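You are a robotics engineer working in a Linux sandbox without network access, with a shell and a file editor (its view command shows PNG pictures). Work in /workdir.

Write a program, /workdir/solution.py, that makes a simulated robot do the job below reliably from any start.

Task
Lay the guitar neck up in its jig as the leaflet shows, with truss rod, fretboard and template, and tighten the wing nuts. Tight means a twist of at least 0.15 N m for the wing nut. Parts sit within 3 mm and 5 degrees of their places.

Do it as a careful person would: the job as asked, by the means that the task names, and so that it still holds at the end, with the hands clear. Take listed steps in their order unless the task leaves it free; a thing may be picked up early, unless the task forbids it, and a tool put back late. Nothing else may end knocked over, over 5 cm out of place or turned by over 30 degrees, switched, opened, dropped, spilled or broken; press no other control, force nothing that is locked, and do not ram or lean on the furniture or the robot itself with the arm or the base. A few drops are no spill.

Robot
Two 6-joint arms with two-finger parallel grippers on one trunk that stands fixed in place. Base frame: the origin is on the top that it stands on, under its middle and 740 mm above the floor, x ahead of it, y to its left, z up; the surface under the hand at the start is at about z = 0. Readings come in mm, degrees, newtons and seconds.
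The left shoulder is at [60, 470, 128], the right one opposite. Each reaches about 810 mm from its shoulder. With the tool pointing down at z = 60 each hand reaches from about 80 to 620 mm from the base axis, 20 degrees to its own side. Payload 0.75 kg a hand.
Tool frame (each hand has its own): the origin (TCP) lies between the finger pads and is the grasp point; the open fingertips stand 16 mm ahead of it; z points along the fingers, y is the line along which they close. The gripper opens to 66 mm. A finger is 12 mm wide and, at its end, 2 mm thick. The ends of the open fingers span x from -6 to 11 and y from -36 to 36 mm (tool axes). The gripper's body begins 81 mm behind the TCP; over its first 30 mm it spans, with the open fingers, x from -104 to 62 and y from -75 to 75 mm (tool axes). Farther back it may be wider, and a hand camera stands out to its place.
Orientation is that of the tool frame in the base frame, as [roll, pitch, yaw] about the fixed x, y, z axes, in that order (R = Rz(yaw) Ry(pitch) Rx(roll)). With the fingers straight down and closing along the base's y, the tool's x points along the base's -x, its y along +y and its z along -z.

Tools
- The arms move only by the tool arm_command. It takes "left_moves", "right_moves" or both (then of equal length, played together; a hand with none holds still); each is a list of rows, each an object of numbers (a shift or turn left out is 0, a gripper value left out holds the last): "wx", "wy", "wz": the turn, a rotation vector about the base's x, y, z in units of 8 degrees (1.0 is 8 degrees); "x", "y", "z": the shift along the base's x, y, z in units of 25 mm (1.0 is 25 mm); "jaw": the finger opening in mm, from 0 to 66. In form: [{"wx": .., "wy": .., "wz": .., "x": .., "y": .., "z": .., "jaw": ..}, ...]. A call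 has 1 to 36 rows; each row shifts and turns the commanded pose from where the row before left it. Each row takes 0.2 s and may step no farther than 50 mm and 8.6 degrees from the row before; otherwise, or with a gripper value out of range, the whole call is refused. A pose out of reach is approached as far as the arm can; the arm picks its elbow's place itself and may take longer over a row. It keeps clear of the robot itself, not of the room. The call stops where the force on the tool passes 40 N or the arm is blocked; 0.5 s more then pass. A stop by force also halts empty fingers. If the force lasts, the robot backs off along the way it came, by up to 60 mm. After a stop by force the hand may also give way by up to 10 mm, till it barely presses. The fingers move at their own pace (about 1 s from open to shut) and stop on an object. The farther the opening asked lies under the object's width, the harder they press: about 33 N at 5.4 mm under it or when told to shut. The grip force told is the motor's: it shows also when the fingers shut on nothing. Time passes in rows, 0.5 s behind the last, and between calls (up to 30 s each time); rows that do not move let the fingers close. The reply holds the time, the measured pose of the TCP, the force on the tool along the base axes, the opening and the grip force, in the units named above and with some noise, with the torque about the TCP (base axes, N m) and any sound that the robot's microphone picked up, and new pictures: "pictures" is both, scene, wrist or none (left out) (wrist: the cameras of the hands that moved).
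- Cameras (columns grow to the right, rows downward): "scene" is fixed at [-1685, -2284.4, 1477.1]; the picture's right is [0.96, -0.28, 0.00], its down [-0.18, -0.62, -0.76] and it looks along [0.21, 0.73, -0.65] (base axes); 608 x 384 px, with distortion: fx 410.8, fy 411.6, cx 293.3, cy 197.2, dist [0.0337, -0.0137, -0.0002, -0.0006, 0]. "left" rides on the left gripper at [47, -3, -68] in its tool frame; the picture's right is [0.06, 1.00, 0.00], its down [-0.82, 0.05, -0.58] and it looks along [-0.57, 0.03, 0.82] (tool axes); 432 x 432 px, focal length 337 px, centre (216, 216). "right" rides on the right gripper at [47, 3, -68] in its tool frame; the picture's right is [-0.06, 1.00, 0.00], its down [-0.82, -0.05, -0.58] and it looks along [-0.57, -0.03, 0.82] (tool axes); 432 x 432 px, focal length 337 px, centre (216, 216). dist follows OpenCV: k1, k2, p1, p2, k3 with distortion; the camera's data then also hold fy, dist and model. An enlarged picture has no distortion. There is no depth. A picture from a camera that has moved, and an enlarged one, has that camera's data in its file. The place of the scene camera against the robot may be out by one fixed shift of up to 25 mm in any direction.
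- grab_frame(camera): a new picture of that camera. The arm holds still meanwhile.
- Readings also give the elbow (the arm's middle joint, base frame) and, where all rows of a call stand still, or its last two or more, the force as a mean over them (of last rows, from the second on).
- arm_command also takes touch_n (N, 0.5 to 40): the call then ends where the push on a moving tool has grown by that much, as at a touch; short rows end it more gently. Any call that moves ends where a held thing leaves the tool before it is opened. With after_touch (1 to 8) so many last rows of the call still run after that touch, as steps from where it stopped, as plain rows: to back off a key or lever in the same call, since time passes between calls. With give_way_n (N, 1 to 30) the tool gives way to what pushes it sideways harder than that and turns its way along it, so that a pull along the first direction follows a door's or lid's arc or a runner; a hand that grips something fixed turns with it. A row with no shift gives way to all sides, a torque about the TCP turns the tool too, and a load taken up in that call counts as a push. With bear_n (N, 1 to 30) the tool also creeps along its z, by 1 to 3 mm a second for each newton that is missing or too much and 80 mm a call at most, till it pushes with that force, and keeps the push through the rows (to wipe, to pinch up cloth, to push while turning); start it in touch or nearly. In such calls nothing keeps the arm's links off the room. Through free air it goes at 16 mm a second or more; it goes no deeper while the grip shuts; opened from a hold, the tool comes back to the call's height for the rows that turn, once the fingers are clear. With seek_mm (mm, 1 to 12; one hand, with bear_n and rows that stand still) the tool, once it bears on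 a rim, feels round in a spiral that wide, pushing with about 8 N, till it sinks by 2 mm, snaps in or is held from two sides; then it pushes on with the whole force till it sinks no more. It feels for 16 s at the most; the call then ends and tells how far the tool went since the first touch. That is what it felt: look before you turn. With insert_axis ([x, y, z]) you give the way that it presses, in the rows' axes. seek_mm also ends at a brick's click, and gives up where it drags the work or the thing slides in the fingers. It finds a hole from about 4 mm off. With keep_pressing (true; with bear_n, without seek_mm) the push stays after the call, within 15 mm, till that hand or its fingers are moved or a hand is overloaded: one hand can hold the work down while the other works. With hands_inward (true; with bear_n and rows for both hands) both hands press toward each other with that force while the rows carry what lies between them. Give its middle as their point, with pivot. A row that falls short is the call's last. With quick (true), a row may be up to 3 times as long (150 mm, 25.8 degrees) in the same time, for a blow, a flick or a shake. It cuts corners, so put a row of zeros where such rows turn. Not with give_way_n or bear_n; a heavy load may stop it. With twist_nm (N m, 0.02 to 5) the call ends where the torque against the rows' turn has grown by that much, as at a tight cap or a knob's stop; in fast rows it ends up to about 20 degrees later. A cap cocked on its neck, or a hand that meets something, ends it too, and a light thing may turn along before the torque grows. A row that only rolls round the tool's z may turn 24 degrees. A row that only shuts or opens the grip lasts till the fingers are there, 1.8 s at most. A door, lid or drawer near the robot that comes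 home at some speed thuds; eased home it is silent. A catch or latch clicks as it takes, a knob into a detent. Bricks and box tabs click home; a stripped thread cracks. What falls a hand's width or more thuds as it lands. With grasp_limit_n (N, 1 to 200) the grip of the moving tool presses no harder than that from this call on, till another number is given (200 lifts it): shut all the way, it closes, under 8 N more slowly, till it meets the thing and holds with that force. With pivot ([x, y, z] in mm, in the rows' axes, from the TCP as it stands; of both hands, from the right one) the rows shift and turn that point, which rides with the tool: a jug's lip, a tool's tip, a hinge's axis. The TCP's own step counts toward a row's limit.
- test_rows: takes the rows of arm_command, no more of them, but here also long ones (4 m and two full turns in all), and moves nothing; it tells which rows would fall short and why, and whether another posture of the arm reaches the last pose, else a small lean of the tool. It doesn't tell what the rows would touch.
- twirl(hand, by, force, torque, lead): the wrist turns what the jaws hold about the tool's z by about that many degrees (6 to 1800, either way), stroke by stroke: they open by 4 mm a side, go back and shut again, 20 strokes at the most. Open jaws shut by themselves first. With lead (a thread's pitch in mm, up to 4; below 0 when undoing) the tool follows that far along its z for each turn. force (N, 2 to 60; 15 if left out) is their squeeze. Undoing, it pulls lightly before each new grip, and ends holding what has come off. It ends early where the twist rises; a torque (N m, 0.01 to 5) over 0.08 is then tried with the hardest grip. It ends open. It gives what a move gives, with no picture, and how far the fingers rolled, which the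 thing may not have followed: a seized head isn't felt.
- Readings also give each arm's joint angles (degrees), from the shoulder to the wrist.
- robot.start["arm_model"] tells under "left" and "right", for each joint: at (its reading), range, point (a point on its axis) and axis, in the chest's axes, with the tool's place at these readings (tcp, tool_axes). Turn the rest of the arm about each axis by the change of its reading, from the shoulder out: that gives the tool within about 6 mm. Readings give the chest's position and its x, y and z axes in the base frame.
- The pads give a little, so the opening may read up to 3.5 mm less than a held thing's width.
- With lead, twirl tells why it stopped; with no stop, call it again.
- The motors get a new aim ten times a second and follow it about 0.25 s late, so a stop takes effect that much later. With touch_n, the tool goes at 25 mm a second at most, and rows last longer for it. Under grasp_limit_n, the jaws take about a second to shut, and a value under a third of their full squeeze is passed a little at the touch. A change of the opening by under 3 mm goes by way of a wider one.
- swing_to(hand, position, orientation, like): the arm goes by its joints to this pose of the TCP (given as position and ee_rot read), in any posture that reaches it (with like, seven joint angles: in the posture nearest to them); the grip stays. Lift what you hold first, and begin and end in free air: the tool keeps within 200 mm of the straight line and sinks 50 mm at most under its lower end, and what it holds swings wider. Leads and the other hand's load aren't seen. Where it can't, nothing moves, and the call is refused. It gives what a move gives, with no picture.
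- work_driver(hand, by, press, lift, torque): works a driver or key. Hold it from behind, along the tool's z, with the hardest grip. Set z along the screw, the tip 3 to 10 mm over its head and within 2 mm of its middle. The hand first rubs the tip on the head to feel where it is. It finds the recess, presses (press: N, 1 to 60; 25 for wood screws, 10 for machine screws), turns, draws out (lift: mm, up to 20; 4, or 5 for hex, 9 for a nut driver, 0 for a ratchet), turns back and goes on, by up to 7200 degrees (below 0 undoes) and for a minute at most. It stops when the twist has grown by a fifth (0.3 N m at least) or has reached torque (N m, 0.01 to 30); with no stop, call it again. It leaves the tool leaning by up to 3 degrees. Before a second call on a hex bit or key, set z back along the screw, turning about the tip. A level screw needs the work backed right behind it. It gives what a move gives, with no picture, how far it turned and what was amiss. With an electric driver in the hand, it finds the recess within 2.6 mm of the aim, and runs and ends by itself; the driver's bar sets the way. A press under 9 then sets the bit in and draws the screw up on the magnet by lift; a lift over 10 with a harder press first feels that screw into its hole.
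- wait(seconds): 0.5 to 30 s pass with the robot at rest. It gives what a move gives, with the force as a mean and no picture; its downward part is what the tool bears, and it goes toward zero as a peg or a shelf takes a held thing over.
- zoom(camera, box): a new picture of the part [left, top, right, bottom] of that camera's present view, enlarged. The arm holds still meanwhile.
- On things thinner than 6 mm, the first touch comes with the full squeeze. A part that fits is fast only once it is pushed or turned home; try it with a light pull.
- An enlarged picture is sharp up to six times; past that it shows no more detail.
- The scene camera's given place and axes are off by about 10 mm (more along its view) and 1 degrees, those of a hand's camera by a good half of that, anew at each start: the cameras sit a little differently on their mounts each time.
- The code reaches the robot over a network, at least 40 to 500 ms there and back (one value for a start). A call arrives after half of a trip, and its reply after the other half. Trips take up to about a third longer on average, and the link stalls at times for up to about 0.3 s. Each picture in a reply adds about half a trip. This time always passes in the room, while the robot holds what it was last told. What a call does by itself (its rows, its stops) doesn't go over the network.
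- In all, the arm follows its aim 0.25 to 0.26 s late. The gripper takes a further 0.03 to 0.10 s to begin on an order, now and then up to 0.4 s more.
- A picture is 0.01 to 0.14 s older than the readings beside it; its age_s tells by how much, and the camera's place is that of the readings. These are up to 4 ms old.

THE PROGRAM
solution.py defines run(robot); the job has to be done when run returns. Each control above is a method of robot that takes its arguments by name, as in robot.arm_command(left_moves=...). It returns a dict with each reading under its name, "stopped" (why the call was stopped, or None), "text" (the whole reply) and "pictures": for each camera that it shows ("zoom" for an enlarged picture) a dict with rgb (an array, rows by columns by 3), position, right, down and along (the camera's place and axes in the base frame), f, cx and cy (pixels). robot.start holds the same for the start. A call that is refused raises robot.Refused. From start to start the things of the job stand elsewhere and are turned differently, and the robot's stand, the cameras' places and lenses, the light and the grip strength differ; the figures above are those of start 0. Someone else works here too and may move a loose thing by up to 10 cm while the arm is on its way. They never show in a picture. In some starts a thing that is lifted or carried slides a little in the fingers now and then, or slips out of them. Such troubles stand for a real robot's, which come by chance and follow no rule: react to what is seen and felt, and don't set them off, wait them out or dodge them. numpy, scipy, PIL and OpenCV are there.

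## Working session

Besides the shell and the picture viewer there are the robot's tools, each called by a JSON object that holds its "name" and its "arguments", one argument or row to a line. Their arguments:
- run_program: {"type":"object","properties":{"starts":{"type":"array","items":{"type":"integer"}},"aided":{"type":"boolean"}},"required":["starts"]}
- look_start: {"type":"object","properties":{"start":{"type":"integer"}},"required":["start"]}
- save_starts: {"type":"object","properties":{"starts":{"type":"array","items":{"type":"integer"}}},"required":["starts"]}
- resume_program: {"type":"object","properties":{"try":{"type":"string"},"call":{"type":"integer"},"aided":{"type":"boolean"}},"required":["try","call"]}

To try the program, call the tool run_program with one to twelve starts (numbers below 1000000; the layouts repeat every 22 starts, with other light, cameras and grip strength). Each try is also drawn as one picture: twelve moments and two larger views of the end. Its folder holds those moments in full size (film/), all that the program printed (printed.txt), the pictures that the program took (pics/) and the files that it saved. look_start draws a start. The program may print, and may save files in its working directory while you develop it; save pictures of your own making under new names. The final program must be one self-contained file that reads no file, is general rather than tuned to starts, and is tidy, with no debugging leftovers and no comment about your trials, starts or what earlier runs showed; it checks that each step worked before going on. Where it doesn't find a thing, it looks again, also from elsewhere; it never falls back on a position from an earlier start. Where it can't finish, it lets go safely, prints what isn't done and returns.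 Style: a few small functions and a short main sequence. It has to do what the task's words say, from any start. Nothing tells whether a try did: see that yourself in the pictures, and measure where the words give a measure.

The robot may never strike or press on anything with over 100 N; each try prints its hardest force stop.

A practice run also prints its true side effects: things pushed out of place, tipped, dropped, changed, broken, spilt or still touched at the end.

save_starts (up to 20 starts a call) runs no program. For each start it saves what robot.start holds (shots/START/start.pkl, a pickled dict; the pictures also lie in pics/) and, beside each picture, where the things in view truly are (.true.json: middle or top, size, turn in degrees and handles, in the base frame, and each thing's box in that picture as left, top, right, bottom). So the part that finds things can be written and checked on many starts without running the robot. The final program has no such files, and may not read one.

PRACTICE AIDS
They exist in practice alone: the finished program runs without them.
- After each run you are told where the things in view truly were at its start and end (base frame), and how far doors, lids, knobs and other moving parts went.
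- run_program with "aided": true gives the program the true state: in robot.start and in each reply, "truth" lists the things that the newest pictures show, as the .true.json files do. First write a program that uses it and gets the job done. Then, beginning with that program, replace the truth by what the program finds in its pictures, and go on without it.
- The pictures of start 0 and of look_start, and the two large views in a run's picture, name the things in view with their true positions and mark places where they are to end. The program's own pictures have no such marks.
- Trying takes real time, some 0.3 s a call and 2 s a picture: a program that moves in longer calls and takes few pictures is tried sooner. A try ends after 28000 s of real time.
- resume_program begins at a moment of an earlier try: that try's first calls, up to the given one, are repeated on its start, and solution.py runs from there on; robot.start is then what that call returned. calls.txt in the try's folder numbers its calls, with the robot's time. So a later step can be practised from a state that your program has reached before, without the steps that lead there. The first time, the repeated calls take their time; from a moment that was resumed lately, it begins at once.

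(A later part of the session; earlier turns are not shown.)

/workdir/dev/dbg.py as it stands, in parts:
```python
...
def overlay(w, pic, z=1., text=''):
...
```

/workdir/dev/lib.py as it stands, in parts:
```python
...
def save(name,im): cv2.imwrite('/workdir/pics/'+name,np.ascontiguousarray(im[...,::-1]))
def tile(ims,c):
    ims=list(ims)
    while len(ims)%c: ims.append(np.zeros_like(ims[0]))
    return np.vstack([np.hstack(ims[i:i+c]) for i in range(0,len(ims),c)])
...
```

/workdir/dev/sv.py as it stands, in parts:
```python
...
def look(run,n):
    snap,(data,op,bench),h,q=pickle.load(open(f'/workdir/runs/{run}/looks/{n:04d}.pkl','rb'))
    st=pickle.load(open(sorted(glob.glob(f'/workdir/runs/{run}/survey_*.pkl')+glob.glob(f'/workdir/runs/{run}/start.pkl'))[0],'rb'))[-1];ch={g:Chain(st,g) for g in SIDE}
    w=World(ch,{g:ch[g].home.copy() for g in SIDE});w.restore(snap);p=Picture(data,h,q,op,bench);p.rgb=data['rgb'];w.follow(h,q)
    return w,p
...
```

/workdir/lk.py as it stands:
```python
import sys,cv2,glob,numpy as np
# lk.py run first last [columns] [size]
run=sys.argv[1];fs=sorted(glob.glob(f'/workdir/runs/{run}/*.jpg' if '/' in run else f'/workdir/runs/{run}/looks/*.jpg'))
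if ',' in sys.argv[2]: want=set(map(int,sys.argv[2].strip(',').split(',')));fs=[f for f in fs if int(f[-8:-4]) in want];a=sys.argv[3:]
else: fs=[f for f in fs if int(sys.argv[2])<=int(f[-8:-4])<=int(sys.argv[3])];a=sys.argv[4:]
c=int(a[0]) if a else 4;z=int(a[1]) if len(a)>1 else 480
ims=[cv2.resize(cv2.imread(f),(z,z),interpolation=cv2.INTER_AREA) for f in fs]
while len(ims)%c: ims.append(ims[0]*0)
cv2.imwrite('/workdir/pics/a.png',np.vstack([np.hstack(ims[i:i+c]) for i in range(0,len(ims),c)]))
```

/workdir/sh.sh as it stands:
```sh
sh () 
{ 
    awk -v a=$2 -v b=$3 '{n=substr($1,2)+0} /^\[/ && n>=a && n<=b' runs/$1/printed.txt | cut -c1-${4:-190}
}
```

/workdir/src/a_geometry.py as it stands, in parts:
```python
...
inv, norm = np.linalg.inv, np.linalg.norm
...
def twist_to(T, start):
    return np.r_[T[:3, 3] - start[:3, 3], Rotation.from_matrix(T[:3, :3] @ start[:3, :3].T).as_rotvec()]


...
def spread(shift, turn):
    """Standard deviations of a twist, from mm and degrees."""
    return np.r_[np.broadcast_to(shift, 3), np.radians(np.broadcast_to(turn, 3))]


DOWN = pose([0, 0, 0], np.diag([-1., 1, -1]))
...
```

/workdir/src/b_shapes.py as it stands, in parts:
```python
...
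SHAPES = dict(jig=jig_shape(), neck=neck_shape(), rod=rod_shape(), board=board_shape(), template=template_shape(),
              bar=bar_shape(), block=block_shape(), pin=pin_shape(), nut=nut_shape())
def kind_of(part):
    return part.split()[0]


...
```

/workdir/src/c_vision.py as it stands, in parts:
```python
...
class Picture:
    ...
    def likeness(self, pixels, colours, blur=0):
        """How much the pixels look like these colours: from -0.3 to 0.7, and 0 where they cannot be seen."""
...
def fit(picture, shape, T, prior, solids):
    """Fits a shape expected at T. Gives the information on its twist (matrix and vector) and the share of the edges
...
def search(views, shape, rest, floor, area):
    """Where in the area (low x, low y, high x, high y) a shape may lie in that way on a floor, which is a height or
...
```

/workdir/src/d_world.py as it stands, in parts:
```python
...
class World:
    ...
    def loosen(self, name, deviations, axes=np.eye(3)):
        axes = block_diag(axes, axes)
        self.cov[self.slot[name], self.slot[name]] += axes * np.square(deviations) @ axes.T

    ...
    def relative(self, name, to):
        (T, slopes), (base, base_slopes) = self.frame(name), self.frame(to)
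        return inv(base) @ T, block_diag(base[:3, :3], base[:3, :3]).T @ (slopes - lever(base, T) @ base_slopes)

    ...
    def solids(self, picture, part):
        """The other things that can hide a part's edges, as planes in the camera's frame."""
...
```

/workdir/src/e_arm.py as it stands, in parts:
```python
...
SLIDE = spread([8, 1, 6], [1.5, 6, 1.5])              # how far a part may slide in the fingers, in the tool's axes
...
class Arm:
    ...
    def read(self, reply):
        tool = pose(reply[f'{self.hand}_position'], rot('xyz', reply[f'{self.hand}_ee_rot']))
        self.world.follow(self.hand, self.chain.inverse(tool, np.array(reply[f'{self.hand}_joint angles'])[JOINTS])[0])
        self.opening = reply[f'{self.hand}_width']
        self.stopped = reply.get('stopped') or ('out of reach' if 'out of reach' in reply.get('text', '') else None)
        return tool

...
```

```bash
cd /workdir && . sh.sh; sh 023_start14 303 333 170 | grep -v "jaw\|settle"; python3 lk.py 023_start14 303 328 4 480
```

```text
[305 497s] look left jig:0.21 neck:0.89 board:0.93 bar 1:0.58 pin 0:1.00
[305 497s]     TRUE bar 1 [367.0, 269.0, 54.0] yaw 90.0 tilt 0 z [46.0, 62.0] est (366.0,271.2,45.1 yaw 89.83 tilt 0.08)
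[305 497s] found at bar 1 [ 1.04 -0.09 -0.51  0.1   0.08  0.14]
[305 497s] SEATED bar 1 True [ 0.79 -0.3  -0.03 -0.    0.    0.1 ]
[305 497s] CHECKPOINT bar 1 cpu 92
[305 497s] plan bar 0 (584.3,-220.4,-0.0 yaw 167.38 tilt 0.00) ('right', 24, '(0.0,23.4,20.8 yaw -90.00 tilt 30.00)', '(365.0,72.2,45.7 yaw 89.68 tilt 0.05)')
[305 497s] plan bar 0 (584.3,-220.4,-0.0 yaw 167.38 tilt 0.00) ('right', 24, '(0.0,23.4,20.8 yaw -90.00 tilt 30.00)', '(365.0,72.2,45.7 yaw 89.68 tilt 0.05)')
[308 506s] look right bar 0:1.00
[308 506s]     TRUE bar 0 [589.0, -221.0, 8.0] yaw 168.0 tilt 0 z [0.0, 16.0] est (584.7,-219.7,-0.0 yaw 167.40 tilt 0.00)
[311 510s] look right bar 0:1.00
[311 510s]     TRUE bar 0 [589.0, -221.0, 8.0] yaw 168.0 tilt 0 z [0.0, 16.0] est (584.6,-219.4,-0.0 yaw 167.45 tilt 0.01)
[315 518s] lower 16.7 tool [ 578.66 -241.87   20.85] give [-0.95  0.11 -0.29 -0.03  0.15 -0.31] F [1.4, 0.2, 2.2] M [-0.06, 0.1, -0.02] w 41.6
[315 518s] close in True [ 0.16 -0.78 -0.05 -0.1  -0.13 -0.38]
[317 522s] lift 45.0 tool [ 579.02 -241.85   61.85] give [ -6.37   1.3  -21.55  -0.51   2.49  -0.03] F [0.1, 0.0, -3.2] M [0.04, -0.11, -0.02] w 22.8
[317 522s] TAKEN bar 0
[321 528s] look right jig:1.00 neck:1.00 board:0.89 bar 0:0.06 bar 0 in hand moved [-0.02 -0.   -0.04 -0.   -0.01  0.  ]
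[321 528s] relook right bar 0:0.47 bar 0 in hand moved [-23.49   0.32  16.62  -0.31   4.72  -0.49]
[321 528s]     TRUE bar 0 [366.0, 73.0, 108.0] yaw 90.0 tilt 0 z [99.0, 116.0] est (393.6,75.4,95.5 yaw 90.59 tilt 4.96)
[324 532s] look right jig:0.10 neck:0.90 board:0.91 bar 0:0.36 bar 0 in hand moved [ 0.46 -0.04 -0.24  0.05 -0.04 -0.02]
[324 532s]     TRUE bar 0 [337.0, 71.0, 92.0] yaw 89.0 tilt 5 z [79.0, 104.0] est (364.8,72.8,82.3 yaw 89.90 tilt 0.29)
[325 532s] look right neck:0.89 board:0.94 bar 0:0.38 bar 0 in hand moved [ 0.15  0.02 -0.02 -0.01 -0.15  0.03]
[325 532s]     TRUE bar 0 [337.0, 71.0, 92.0] yaw 89.0 tilt 5 z [79.0, 104.0] est (364.7,72.7,81.9 yaw 89.89 tilt 0.44)
[329 540s] lower 7.5 tool [311.94  73.48  92.7 ] give [-0.26  1.08  3.32 -0.03 -0.58  0.09] F [0.4, 3.3, 7.5] M [-0.14, 0.0, -0.07] w 22.8
[330 541s] lower 1.9 tool [311.92  73.5   92.74] give [-0.25  1.08  5.18  0.13 -0.38  0.02] F [-0.6, -1.0, 6.3] M [-0.13, -0.04, -0.05] w 22.8
[330 541s] INSERT bar 0 False [-0.89 -0.1  27.91  0.47  0.1  -0.04]
[331 543s] lift 25.0 tool [311.6   73.53 113.99] give [ -3.43  -0.44 -21.02  -2.02   0.63   0.18] F [-0.5, -1.5, -3.5] M [0.09, -0.09, 0.04] w 22.8
[332 543s] look right jig:0.12 neck:0.79 board:0.83 bar 0:0.24 bar 0 in hand moved [ 0.    0.   -0.01  0.   -0.    0.  ]
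[332 543s] relook right bar 0:0.29 bar 0 in hand moved [0. 0. 0. 0. 0. 0.]
[332 543s]     TRUE bar 0 [337.0, 71.0, 104.0] yaw 89.0 tilt 4 z [91.0, 116.0] est (364.4,73.3,94.1 yaw 89.81 tilt 0.34)
```

View /workdir/pics/a.png

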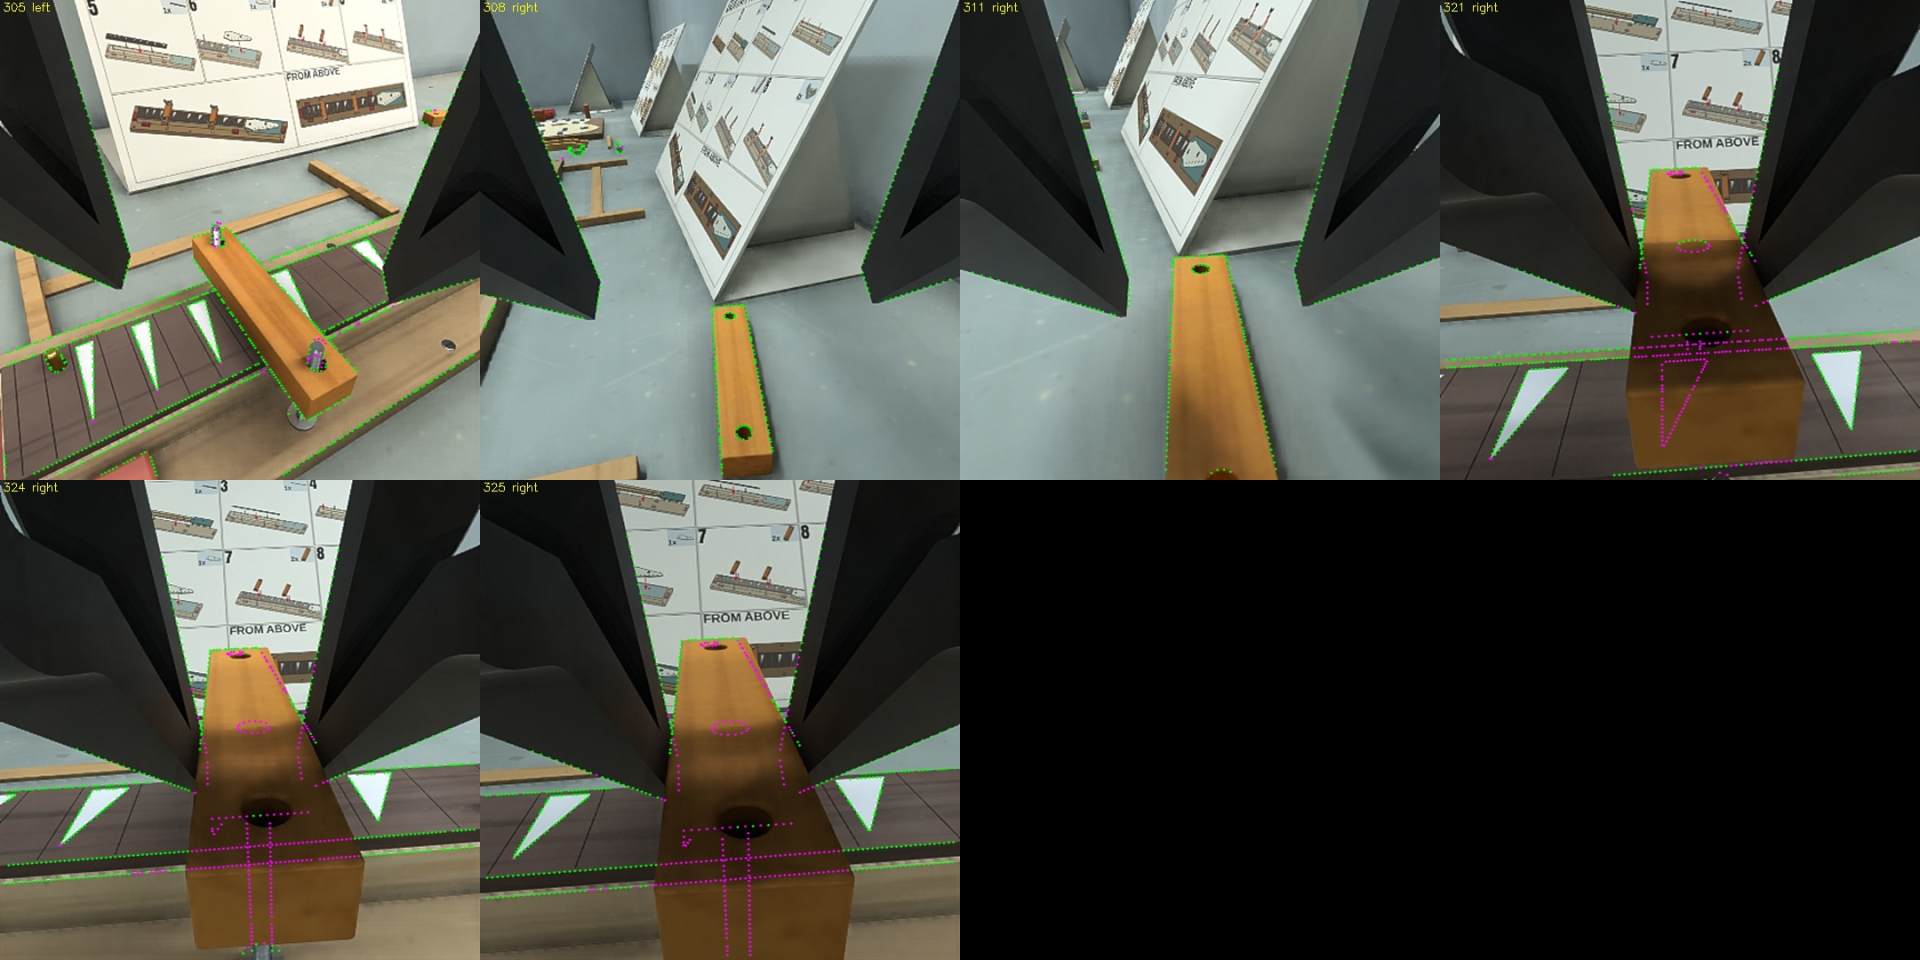

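```bash
cd /workdir && cat > dev/c2.py <<'E'
exec(open('/workdir/dev/sv.py').read())
ims=[]
w,p=look(sys.argv[1],int(sys.argv[2]));part=sys.argv[3]
if len(sys.argv)>4: w.loosen(part,SLIDE)
T,sl=w.relative(part,(p.hand,'camera'));pr=sl@w.cov@sl.T;print(np.sqrt(pr.diagonal())*[1,1,1,57,57,57])
old=visible_edges;seq=[]
def ve(pic,sh,T,so): seq.append(T);return old(pic,sh,T,so)
visible_edges=ve
r=fit(p,SHAPES[kind_of(part)],T,pr+np.diag(spread(.12,.04)**2),w.solids(p,part));print(r[2]);visible_edges=old
for X in seq: print(twist_to(X,T)*[1,1,1,57,57,57])
for X in seq[:2]+seq[-1:]:
    w.value[part]=inv(w[w.parent[part]])@w[p.hand,'camera']@X;ims.append(overlay(w,p,1.1,parts=[part]))
p.likeness(np.zeros((1,2)),0);m=p.maps[0][1:-1,1:-1,int(SHAPES[kind_of(part)].spots[0,3])][::-1,::-1]
ims.append(cv2.resize(np.uint8(np.dstack([(m+.3)*255]*3)),ims[0].shape[:2]))
save('a.png',tile(ims,4))
for u in [(150,40),(170,60),(200,75),(200,100),(200,120),(200,170),(200,210),(100,200),(350,200)]: print(u,p.colours[u[1],u[0]])
E
OMP_NUM_THREADS=1 python3 dev/c2.py 023_start14 321 'bar 0'
```

```text
[0.56 1.84 1.68 2.49 0.97 0.87]
0.06722938865653767
[0. 0. 0. 0. 0. 0.]
[ 0.2   1.55  0.01  2.62 -0.01 -0.21]
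[ 0.13  2.49  6.78  1.31 -0.45 -0.05]
[ 0.16  2.6   7.25  1.3  -0.39  0.13]
[ 0.1   2.14  5.55  1.07 -0.39  0.03]
(150, 40) [ 0.5  -0.87 -1.01  0.  ]
(170, 60) [ 0.5  -0.8  -0.97  0.  ]
(200, 75) [ 0.5  -0.82 -1.    0.  ]
(200, 100) [ 0.51 -0.66 -1.51  0.  ]
(200, 120) [ 0.5  -0.48 -2.23  0.  ]
(200, 170) [ 0.49 -0.71 -1.62  0.  ]
(200, 210) [ 0.5  -0.7  -0.88  0.  ]
(100, 200) [ 0.12 -0.07 -1.31  0.  ]
(350, 200) [ 0.05 -0.07 -1.41  0.  ]
```

View /workdir/pics/a.png

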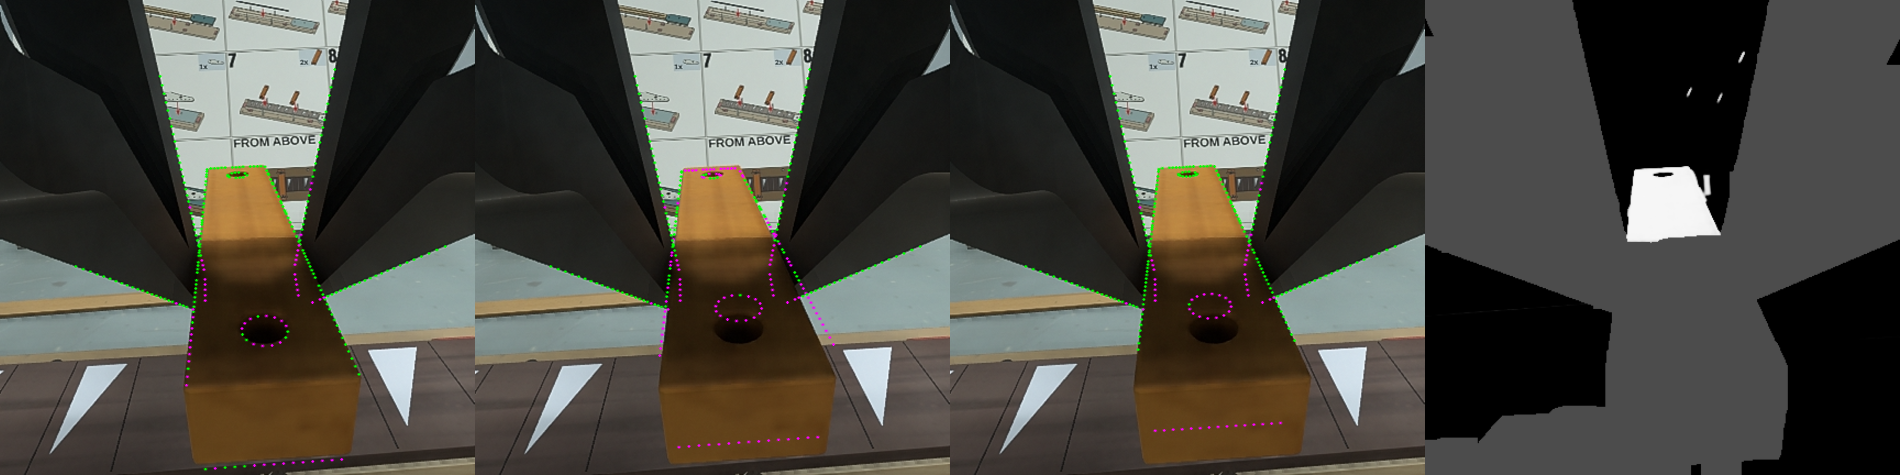

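```bash
cd /workdir && python3 - <<'E'
import re,glob,numpy as np
H=dict(neck=13,rod=4.4,board=3,templ=3,bar=8,pin=13,nut=9)
for f in sorted(glob.glob('/workdir/runs/02[23]_start*/printed.txt')):
    out=[];held=None
    for l in open(f):
        if 'TAKEN' in l: held=l.split('TAKEN ')[1].strip();out.append('|'+held[:3])
        if 'SET DOWN' in l or 'SEATED' in l or 'TURN' in l or 'INSERT' in l or 'MISHAP' in l: held=None
        m=re.search(r'TRUE (.*?) \[(.*?)\] yaw .* tilt (\d+) z \[(.*?),.*est \((.*?),(.*?),(.*?) yaw .* tilt (.*)\)',l)
        if m and held==m[1]:
            e=f'{float(m[7])+H[held.split()[0][:5]]-eval(m[2])[2]:.0f}'
            if not out[-1].startswith('|'): out.pop()
            out.append(e)
    print(f.split('/')[-2],' '.join(out).replace('| ','|'))
E
. sh.sh; sh 023_start20 88 108 170 | grep -v jaw
```

```text
022_start1 |nec -0 |rod 0 |pin -1 |pin -2 |pin -1 |boa 0 |boa 0 |tem 0 |bar -1 |bar -2 |bar -1 |nut 0 |nut 0 |nut 1 |nut 1 |nut 1
022_start12 |nec 0 |rod 0 |pin -1 |pin -4 |pin -1 |boa -0 |tem 0 |bar -0 |bar -2 |bar -2
022_start19 |nec -0 |rod -0 |pin 1 |pin -6 |pin -2 |boa 1 |tem 0 |bar 3 |bar -1 |bar -0 |nut 1 |nut 0 |nut 2 |nut -1 |nut 0
022_start21 |nec 1 |rod 2 |pin -3 |pin 0 |pin -3 |boa -0 |tem -0 |bar -2 |bar -0 |bar -1 |nut 0 |nut -1 |nut -2 |nut -0 |nut -2 |nut -0
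023_start12 |nec 0 |rod 1 |pin -2 |pin -5 |pin -1 |boa -0 |tem 0 |bar 0 |bar -1 |bar -1 |nut 0 |nut 0 |nut -0 |nut 1 |nut 1
023_start13 |nec -0 |rod 3 |pin -2 |pin 1 |pin -1
023_start14 |nec 1 |rod 1 |pin -1 |pin -4 |pin -1 |boa 1 |tem 0 |bar 0 |bar -1 |bar -2 |bar -1 |nut 1 |nut 1 |nut -0 |nut 2
023_start15 |nec 1 |rod 1 |pin -1 |pin 0 |pin -4 |boa 0 |tem 0 |bar 2 |bar -1 |bar -0 |nut -0 |nut 1 |nut 2 |nut 1
023_start17 |nec 1 |rod -0
023_start20 |nec 1 |rod 0 |pin -7 |pin -9
023_start4 
023_start9 |nec 0 |rod 1 |pin 2 |pin -4 |pin -1 |boa 1 |tem 0 |bar 2 |bar -1 |bar -0 |nut 1 |nut 0 |nut -0 |nut -0 |nut 0
[89 144s] look right jig:0.93 neck:1.00 rod:1.00 board:0.50 template:1.00 bar 1:1.00 block:1.00 pin 1:1.00
[89 144s]     TRUE block [326.0, -471.0, 9.0] yaw -85.0 tilt 0 z [0.0, 18.0] est (334.9,-467.0,-0.0 yaw 95.25 tilt 0.00)
[92 148s] look right jig:1.00 neck:0.81 block:1.00 pin 0:1.00 pin 1:1.00
[92 148s]     TRUE block [326.0, -471.0, 9.0] yaw -85.0 tilt 0 z [0.0, 18.0] est (334.9,-467.1,-0.0 yaw 95.22 tilt 0.00)
[96 155s] settle right [-0.01  0.74 -0.5   0.06 -0.    0.23] lag [-0.25 -0.06 -0.07 -0.33  0.33 -0.06]
[97 157s] lower 14.1 tool [ 312.76 -467.88   42.17] give [-0.23  0.59 -0.53  0.26 -0.07 -0.13] F [0.0, 0.1, 2.2] M [-0.03, 0.05, -0.05] w 24.2
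[97 157s] close in True [ 0.09  0.06 -0.36 -0.1   0.16 -0.34]
[99 160s] lift 45.0 tool [ 314.03 -467.4    88.16] give [-5.17  2.15 -9.06  0.18  1.49  0.28] F [-0.3, 0.9, -3.9] M [-0.03, -0.06, -0.05] w 4.6
[99 160s] TAKEN pin 0
[103 166s] look right pin 0:0.73 pin 0 in hand moved [-0.73 -0.07  1.44  0.17 -1.99  0.  ]
[103 166s]     TRUE pin 0 [159.0, -4.0, 54.0] yaw 0.0 tilt 1 z [41.0, 67.0] est (168.8,-2.2,34.3 yaw -0.00 tilt 1.71)
[104 168s] settle right [ 0.54  0.59  5.7   0.48 -0.25 -0.13] lag [-0.25  0.59 -0.02 -0.2   0.17 -0.25]
[105 169s] lower 5.3 tool [170.56  -0.49  32.15] give [-0.39  0.14  0.61 -0.    0.   -0.1 ] F [0.8, 0.1, 2.3] M [-0.08, -0.01, 0.06] w 4.6
[107 173s] lift 45.0 tool [169.85   1.38  75.99] give [ -4.84  -2.67 -15.34  -1.88   0.75   0.14] F [-0.2, 1.3, -3.0] M [0.06, 0.03, 0.04] w 23.2
[108 174s] SET DOWN pin 0 (169.0,-0.8,0.0 yaw 0.00 tilt 0.00) wanted (170.0,0.0,0.0 yaw 0.00 tilt 0.00)
```

```bash
cd /workdir && ls && wc -l src/* && cat build.sh && cat src/a_geometry.py src/b_shapes.py
```

```text
__pycache__
build.sh
dev
e1.py
e2.py
e3.py
e4.py
e5.py
e6.py
ed.py
lk.py
mont.py
ov.py
pics
rep.sh
runs
sh.sh
shots
solution.py
src
src_bak_013
src_bak_014
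src_bak_017
src_bak_018
src_bak_019
src_bak_020
start0
tab.py
  142 src/a_geometry.py
  252 src/b_shapes.py
  255 src/c_vision.py
  182 src/d_world.py
  256 src/e_arm.py
  156 src/f_find.py
  169 src/g_take.py
  220 src/h_place.py
   92 src/i_nuts.py
   59 src/j_main.py
 1783 total
#!/bin/bash
# usage: build.sh [extra dev files]
cd /workdir; python3 - "$@" <<'P'
import glob,sys
parts=[open(f).read().strip('\n') for f in sorted(glob.glob('src/[a-z]_*.py'))+sys.argv[1:]]
open('solution.py','w').write('\n\n\n'.join(parts)+'\n')
P
python3 -m py_compile solution.py && wc -l solution.py
"""Lays a guitar neck up in its jig.

The hand cameras match edge models of the parts. One Kalman filter holds the places of the parts, on the bench
or in a hand, together with the errors of the arms' readings and of the cameras' mounts. Lengths are in mm.
"""
import copy
from collections import namedtuple
from contextlib import suppress
from itertools import product

import cv2
import numpy as np
from scipy.linalg import block_diag, eigvalsh
from scipy.spatial import ConvexHull
from scipy.spatial.transform import Rotation

inv, norm = np.linalg.inv, np.linalg.norm
SIDE = {'left': 1, 'right': -1}
OTHER = {'left': 'right', 'right': 'left'}


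class Trouble(Exception):
    """A step cannot be finished."""


class Mishap(Exception):
    """A part is not where or how it should be; the step is worth another try."""


class Slipped(Mishap):
    """A part is no longer in the fingers as it was taken."""


def expect(condition, complaint):
    if not condition:
        raise Mishap(complaint)


# ---------------------------------------------------------------- poses and kinematics

def rot(axes, degrees):
    return Rotation.from_euler(axes, degrees, degrees=True).as_matrix()


def pose(position, turn=np.eye(3)):
    T = np.eye(4)
    T[:3, :3], T[:3, 3] = turn, position
    return T


def flat(x, y, z, yaw=0):
    return pose([x, y, z], rot('z', yaw))


def raised(T, height):
    return flat(0, 0, height) @ T


def yaw_of(T):
    return np.degrees(np.arctan2(T[1, 0], T[0, 0]))


def tilt_of(T):
    return np.degrees(np.arccos(np.clip(T[2, 2], -1, 1)))


def apply(T, points):
    return np.asarray(points, float) @ T[:3, :3].T + T[:3, 3]


def moved(T, twist):
    """T shifted by twist[:3] and turned about its own origin by the rotation vector twist[3:]."""
    return pose(T[:3, 3] + twist[:3], cv2.Rodrigues(np.array(twist[3:6], float))[0] @ T[:3, :3])


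def twist_to(T, start):
    return np.r_[T[:3, 3] - start[:3, 3], Rotation.from_matrix(T[:3, :3] @ start[:3, :3].T).as_rotvec()]


def lever(A, B):
    """Turns a twist about the origin of A into the same twist about the origin of B."""
    L = np.eye(6)
    L[:3, 3:] = np.cross(np.eye(3), B[:3, 3] - A[:3, 3]).T
    return L


def spread(shift, turn):
    """Standard deviations of a twist, from mm and degrees."""
    return np.r_[np.broadcast_to(shift, 3), np.radians(np.broadcast_to(turn, 3))]


DOWN = pose([0, 0, 0], np.diag([-1., 1, -1]))
JOINTS = [0, 1, 3, 4, 5, 6]


class Chain:
    """Kinematics of one arm, in degrees."""

    def __init__(self, start, hand):
        model, chest = start['arm_model'][hand], np.array(start['chest position'])
        self.home, self.limits, self.points, axes = (np.array(model[key], float)[JOINTS]
                                                     for key in ('at', 'range', 'point', 'axis'))
        self.points += chest
        self.axes = axes / norm(axes, axis=1, keepdims=True)
        self.tool = pose(model['tcp'] + chest, Rotation.from_matrix(np.transpose(model['tool_axes'])).as_matrix())

    def forward(self, q):
        """The tool's pose and its twist per degree of each joint."""
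        T, axes, points = np.eye(4), [], []
        for axis, point, angle in zip(self.axes, self.points, np.radians(q - self.home)):
            axes.append(T[:3, :3] @ axis)
            points.append(apply(T, point))
            R = cv2.Rodrigues(axis * angle)[0]
            T = T @ pose(point - R @ point, R)
        T = T @ self.tool
        return T, np.radians(np.hstack([np.cross(axes, T[:3, 3] - points), axes]).T)

    def guess(self, T):
        q = np.r_[self.home[0], 15, 90, 0, 75, 0]
        now, then = (X[:3, 3] - 200 * X[:3, 2] - self.points[0] for X in (self.tool, T))
        q[0] += np.degrees(np.arctan2(np.cross(now, then) @ self.axes[0], now[:2] @ then[:2]))
        F, J = self.forward(q)
        q[5] = yaw_of(inv(F) @ T) * np.sign(J[3:, 5] @ F[:3, 2])
        return q

    def inverse(self, T, seed=None):
        """Joint angles for a pose, and by how many mm they miss it."""
        q = self.guess(T) if seed is None else np.array(seed, float)
        weights = np.r_[1, 1, 1, 200, 200, 200]
        for _ in range(30):
            F, J = self.forward(q)
            miss, J = twist_to(T, F) * weights, J * weights[:, None]
            if norm(miss) < .01:
                break
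            step = np.linalg.solve(J.T @ J + .01 * np.eye(6), J.T @ miss)
            q += step * min(1, 20 / abs(step).max())
            q[:5] = np.clip(q[:5], *self.limits[:5].T)
        if seed is None:
            q[5] = (q[5] + 180) % 360 - 180
        return q, norm(miss)


# ---------------------------------------------------------------- what the parts look like

# Mean and spread of log(red / green), log(blue / green) and log brightness, all against the bench.
COLOURS = dict(
    bench=([0, 0, 0], [.04, .04, .25]), wood=([.2, -.2, 0], [.035, .045, .25]),
    pine=([.255, -.31, -.05], [.035, .055, .25]), maple=([.13, -.13, .33], [.04, .05, .17]),
    red=([.62, -.05, -.15], [.17, .08, .3]), teal=([-.2, .06, .08], [.06, .04, .25]),
    blue=([-.2, .5, -.33], [.18, .15, .3]), brown=([.22, -.05, -.45], [.06, .05, .22]),
    white=([.04, .04, .42], [.04, .04, .17]), orange=([.44, -.65, -.1], [.07, .14, .3]),
    brass=([.3, -.95, -.3], [.17, .45, .7]), steel=([0, .03, 0], [.08, .12, .8]),
    black=([.03, .03, -1.5], [.1, .12, .45]))
COLOUR = {name: k for k, name in enumerate(COLOURS)}
COLOUR_MEAN, COLOUR_SPREAD = np.float32(list(COLOURS.values())).transpose(1, 0, 2)
METALS = [COLOUR['steel'], COLOUR['brass']]
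RIM, CREASE, HOLE, ROUND = range(4)


def rectangle(x, y, length, width):
    return [(x + i * length / 2, y + j * width / 2) for i, j in ((-1, -1), (1, -1), (1, 1), (-1, 1))]


def circle(x, y, radius, corners=16):
    return [(x + radius * np.cos(a), y + radius * np.sin(a)) for a in np.arange(corners) * 2 * np.pi / corners]


class Shape:
    """Edge points, coloured spots and convex solids of a part. Its origin lies in its underside."""

    def __init__(self):
        self.edges = np.zeros((0, 14))    # point, outward, tangent, way to the opposite edge, colour, kind
        self.spots = np.zeros((0, 5))     # point, colour, weight (below 0: must not have that colour)
        self.solids = []

    def line(self, a, b, outward, colour, kind=RIM, depth=(0, 0, 0)):
        a, b = np.array(a, float), np.array(b, float)
        count = max(1, int(norm(b - a) / 1.5 - .77))
        rest = np.r_[outward, (b - a) / norm(b - a), depth, COLOUR[colour], kind]
        rows = np.c_[np.linspace(a, b, count + 2)[1:-1], np.tile(rest, (count, 1))]
        self.edges = np.vstack([self.edges, rows])

    def outline(self, corners, z, colour, kind=RIM, depth=0, skip=(), frame=np.eye(3)):
        corners = np.c_[corners, np.full(len(corners), z)] @ frame.T
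        for k, (a, b) in enumerate(zip(corners, np.roll(corners, -1, 0))):
            if k not in skip:
                outward = np.cross(b - a, frame[:, 2]) / norm(b - a) * (-1 if kind == HOLE else 1)
                self.line(a, b, outward, colour, kind, frame[:, 2] * depth)

    def solid(self, corners, low, high, frame=np.eye(3)):
        self.hull(np.array([(*corner, z) for corner in corners for z in (low, high)]) @ frame.T)

    def hull(self, points):
        self.solids.append(np.unique(ConvexHull(points).equations.round(5), axis=0))

    def slab(self, corners, low, high, colour, skip=()):
        """A flat piece that is told by its upper edges."""
        self.outline(corners, high, colour, CREASE, low - high, skip)

    def lump(self, corners, low, high, colour, skip=(), frame=np.eye(3)):
        """A piece that is told by its silhouette."""
        self.outline(corners, high, colour, RIM, low - high, skip, frame)
        self.outline(corners, low, colour, RIM, high - low, skip, frame)
        self.solid(corners, low, high, frame)

    def cylinder(self, a, b, radius, colour):
        for side in (radius, -radius):
            self.line(a, b, (0, 0, 0), colour, ROUND, (side, 0, 0))

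    def paint(self, points, colour, weight=1):
        self.spots = np.vstack([self.spots, [(*point, COLOUR[colour], weight) for point in points]])

    def paint_rims(self, colour, count, inside=3, outside=6, weight=1):
        """Spots just inside and outside the upper edges of that colour."""
        rows = self.edges[(self.edges[:, 12] == COLOUR[colour]) & (self.edges[:, 13] < HOLE) & (self.edges[:, 11] <= 0)]
        rows = rows[np.linspace(0, len(rows) - 1, count).astype(int)]
        self.paint(rows[:, :3] - inside * rows[:, 3:6], colour, weight)
        self.paint(rows[:, :3] + outside * rows[:, 3:6], colour, -.7 * weight)


JIG_TOP, NECK_THICK, HEAD_THICK, BOARD_THICK, BAR_THICK, BLOCK_THICK, REST_TOP = 17.8, 21.8, 15.8, 6, 16, 18, 12
STUD_TOP, PIN_LENGTH = 74.5, 26
STUDS = [(-205, 46), (-205, -46), (-5, 46), (-5, -46)]
PIN_HOLES = [(-302.5, 16), (82.5, -14)]
PEGS = [(165.5, 0), (243.5, 10)]
NECK_X, BOARD_X, TEMPLATE_X = 2.4, -93, 229.5
INLAYS = [(199, 222, 19, -14.9), (131.35, 151.7, 19.6, -15.6), (71.1, 89.6, 20.4, -17.2), (17.6, 34, 20.9, -17.7),
          (-30.2, -15.5, 21.4, -18.2), (-92.2, -79.9, 21.9, -18.6), (-144.4, -134, 22.4, -19.5),
          (-174.3, -165.25, 22.6, -19), (-201.1, -193, 22.9, -19.4)]
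TEMPLATE = [(-86, -23), (-74, -23.7), (-40, -35.8), (24, -18.6), (78.5, -1.2), (86.2, 10.6), (72, 23), (22, 24.8),
            (-28, 30.7), (-46, 34.2), (-64, 26.2), (-86, 23.2)]
WING = [(7, 2), (12, 5), (17, 13.5), (16.5, 18), (11.5, 18), (5, 10)]
HUB = (7.1, 9.9, 3.1)


def jig_shape():
    s = Shape()
    s.slab(rectangle(0, 0, 699.8, 124.4), 0, JIG_TOP - .8, 'wood')
    s.solid(rectangle(0, 0, 699.8, 124.4), 0, JIG_TOP)
    stops = [(338.5, 0, 15.6, 40), (-335.9, 0, 19.8, 40)]
    stops += [(x, y * side, 30, width) for x, y, width in ((-290.1, 37.3, 15.5), (100, 35.4, 18.8)) for side in (1, -1)]
    for stop in stops:
        s.lump(rectangle(*stop), JIG_TOP, JIG_TOP + 8.3, 'red')
    for x, y in STUDS:
        s.cylinder((x, y, JIG_TOP + 6), (x, y, STUD_TOP - 2), 3, 'steel')
        s.outline(circle(x, y, 2.8, 10), STUD_TOP - .6, 'steel', depth=-9)
        s.outline(circle(x, y, 7), JIG_TOP + 2, 'steel', depth=-2)
    s.paint_rims('wood', 70)
    s.paint_rims('red', 30, 5, 7, 2)
    return s


def neck_shape():
    s = Shape()
    shaft = [(-327.5, -28.9), (142.5, -24.45), (142.5, 24.45), (-327.5, 28.9)]
    head = [(142.5, -24.45), (167.4, -42), (327.5, -42), (327.5, 42), (167.4, 42), (142.5, 24.45)]
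    s.slab(shaft, 0, NECK_THICK, 'maple')
    s.slab(head, 0, HEAD_THICK, 'teal', skip=[5])
    s.solid(shaft, 0, NECK_THICK)
    s.solid(head, 0, HEAD_THICK)
    slot = [(-309.2, 5.3), (-282.1, 5.3), (-282.1, 3.65), (123.5, 3.65)]
    s.outline([(x, -y) for x, y in slot] + slot[::-1], NECK_THICK, 'maple', HOLE)
    for x, y in PIN_HOLES:
        s.outline(circle(x, y, 3.33), NECK_THICK, 'maple', HOLE)
    for x, y in PEGS:
        s.cylinder((x, y, HEAD_THICK + 1), (x, y, 25), 3, 'steel')
        s.outline(circle(x, y, 3, 10), 25, 'steel', depth=-9)
    s.paint_rims('maple', 50, 5)
    s.paint_rims('teal', 30, 5)
    return s


def rod_shape():
    s = Shape()
    s.lump(rectangle(12, 0, 404, 5.6), 0, 8.6, 'blue', skip=[3])
    s.outline(rectangle(0, 4.3, 5.6, 8.6), 214, 'blue', depth=-24, skip=[0, 2], frame=rot('xz', [90, 90]))
    s.cylinder((-213, 0, 4.5), (-191, 0, 4.5), 4.4, 'brass')
    s.outline(circle(0, 4.5, 4.4), -214, 'brass', depth=24, frame=rot('xz', [90, 90]))
    s.paint_rims('blue', 60, 2.8, 9)
    s.paint([(x, 0, 8.6) for x in (-209, -202, -195)], 'bench', -5)
    s.paint([(x, 0, 8.6) for x in (-209, -202, -195, 220, 226)], 'blue', -3)
    s.paint([(x, 0, 8.6) for x in (-220, -226, 220, 226)], 'bench', 2)
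    return s


def board_shape():
    s = Shape()
    corners = [(-232.5, -27), (232.5, -22.5), (232.5, 22.5), (-232.5, 27)]
    s.slab(corners, 0, BOARD_THICK, 'brown')
    s.solid(corners, 0, BOARD_THICK)
    for x, y in PIN_HOLES:
        s.outline(circle(x - BOARD_X, y, 3.32), BOARD_THICK, 'brown', HOLE)
    for start, end, base, tip in INLAYS:
        s.outline([(start, tip), (end, base), (start, base)], BOARD_THICK, 'white')
        s.paint([(start + (end - start) / 3, y, BOARD_THICK) for y in (7, 14)], 'white', 2)
    s.paint_rims('brown', 60)
    return s


def template_shape():
    s = Shape()
    s.slab(TEMPLATE, 0, BOARD_THICK, 'white')
    s.solid(TEMPLATE, 0, BOARD_THICK)
    for x, y in ((-64, 0), (14, 10)):
        s.outline(circle(x, y, 6.4), BOARD_THICK, 'red')
        s.paint([(*p, BOARD_THICK) for p in circle(x, y, 4.7, 4)], 'red', 2)
    s.paint_rims('white', 50)
    return s


def bar_shape():
    s = Shape()
    s.lump(rectangle(0, 0, 24, 116), 0, BAR_THICK, 'orange')
    for y in (46, -46):
        s.outline(circle(0, y, 3.83), BAR_THICK, 'orange', HOLE)
    s.paint_rims('orange', 40, 4, 12)
    return s


def block_shape():
    s = Shape()
    s.slab(rectangle(0, 0, 32, 90), 0, BLOCK_THICK, 'pine')
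    s.solid(rectangle(0, 0, 32, 90), 0, BLOCK_THICK)
    s.paint_rims('pine', 40, 4, 12)
    return s


def pin_shape():
    s = Shape()
    s.cylinder((0, 0, 1.5), (0, 0, PIN_LENGTH - 1.5), 3, 'brass')
    for z, depth in ((PIN_LENGTH - .9, -20), (.9, 20)):
        s.outline(circle(0, 0, 2.8, 24), z, 'brass', depth=depth)
    s.solid(circle(0, 0, 2.8, 8), .5, PIN_LENGTH - .5)
    s.paint([(0, 0, z) for z in range(2, 26, 2)], 'brass')
    s.paint([(*p, z) for p in circle(0, 0, 8, 6) for z in (4, 14, 24)], 'brass', -.4)
    return s


def nut_shape():
    s = Shape()
    radius, height, bore = HUB
    s.lump(circle(0, 0, radius), 0, height, 'steel')
    s.outline(circle(0, 0, bore), height, 'steel', HOLE)
    for yaw in (0, 180):
        s.lump(WING, -1.75, 1.75, 'steel', skip=[len(WING) - 1], frame=rot('xz', [90, yaw]))
    s.paint([(0, 0, height - 1)], 'black', 5)
    s.paint([(*p, height) for p in circle(0, 0, 5.5, 6)], 'steel', .5)
    s.paint([(x * side, 0, z) for x, z in ((10, 10), (13, 13), (14.5, 17)) for side in (1, -1)], 'steel')
    s.paint([(x, y * side, 8) for x, y in ((-14, 13), (0, 17), (14, 13)) for side in (1, -1)], 'steel', -1)
    s.paint([(26 * side, 0, 14) for side in (1, -1)], 'steel', -1)
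    s.paint([(*p, 0) for p in circle(0, 0, 28, 8)], 'bench', .4)
    return s


def finger_shape(opening):
    """Both fingers in the tool's frame, with the edges that the hand's camera sees."""
    s = Shape()
    for side in (1, -1):
        ridge_tip, ridge, tip_near, tip_far, far, root = (np.array([x, (y + opening / 2) * side, z]) for x, y, z in (
            (7.4, 2.2, 17), (14.75, 17.5, -19), (6.45, 0, 17), (-2.35, 0, 17), (-19, 4.6, -29), (20, 6, -45)))
        s.line(ridge_tip, ridge, (0, 0, 1), 'black')
        s.line(tip_far, tip_near, (0, -side, 0), 'black')
        s.line(far, tip_far, (0, -side, 0), 'black')
        s.hull([ridge_tip, 2 * ridge - ridge_tip, tip_near, tip_far, 1.4 * far - .4 * tip_far, root])
    return s


SHAPES = dict(jig=jig_shape(), neck=neck_shape(), rod=rod_shape(), board=board_shape(), template=template_shape(),
              bar=bar_shape(), block=block_shape(), pin=pin_shape(), nut=nut_shape())


def kind_of(part):
    return part.split()[0]


def fallen(kind, middle, spin, roll):
    """The pose of a part that has fallen over, against the spot under its middle."""
    T = pose([0, 0, 0], rot('zx', [spin, roll])) @ flat(0, 0, -middle)
    return raised(T, -apply(T, SHAPES[kind].edges[:, :3])[:, 2].min())


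FALLEN = dict(nut=[fallen('nut', 10, *angles) for angles in ((18, 90), (-18, 90), (0, 120))],
              pin=[fallen('pin', 13, 0, 90)])


def rests(part):
    """The ways in which a part can lie, upright first."""
    return [np.eye(4)] + FALLEN.get(kind_of(part), [])


def rest_of(part, T):
    return min(rests(part), key=lambda rest: tilt_of(T @ inv(rest)))
```

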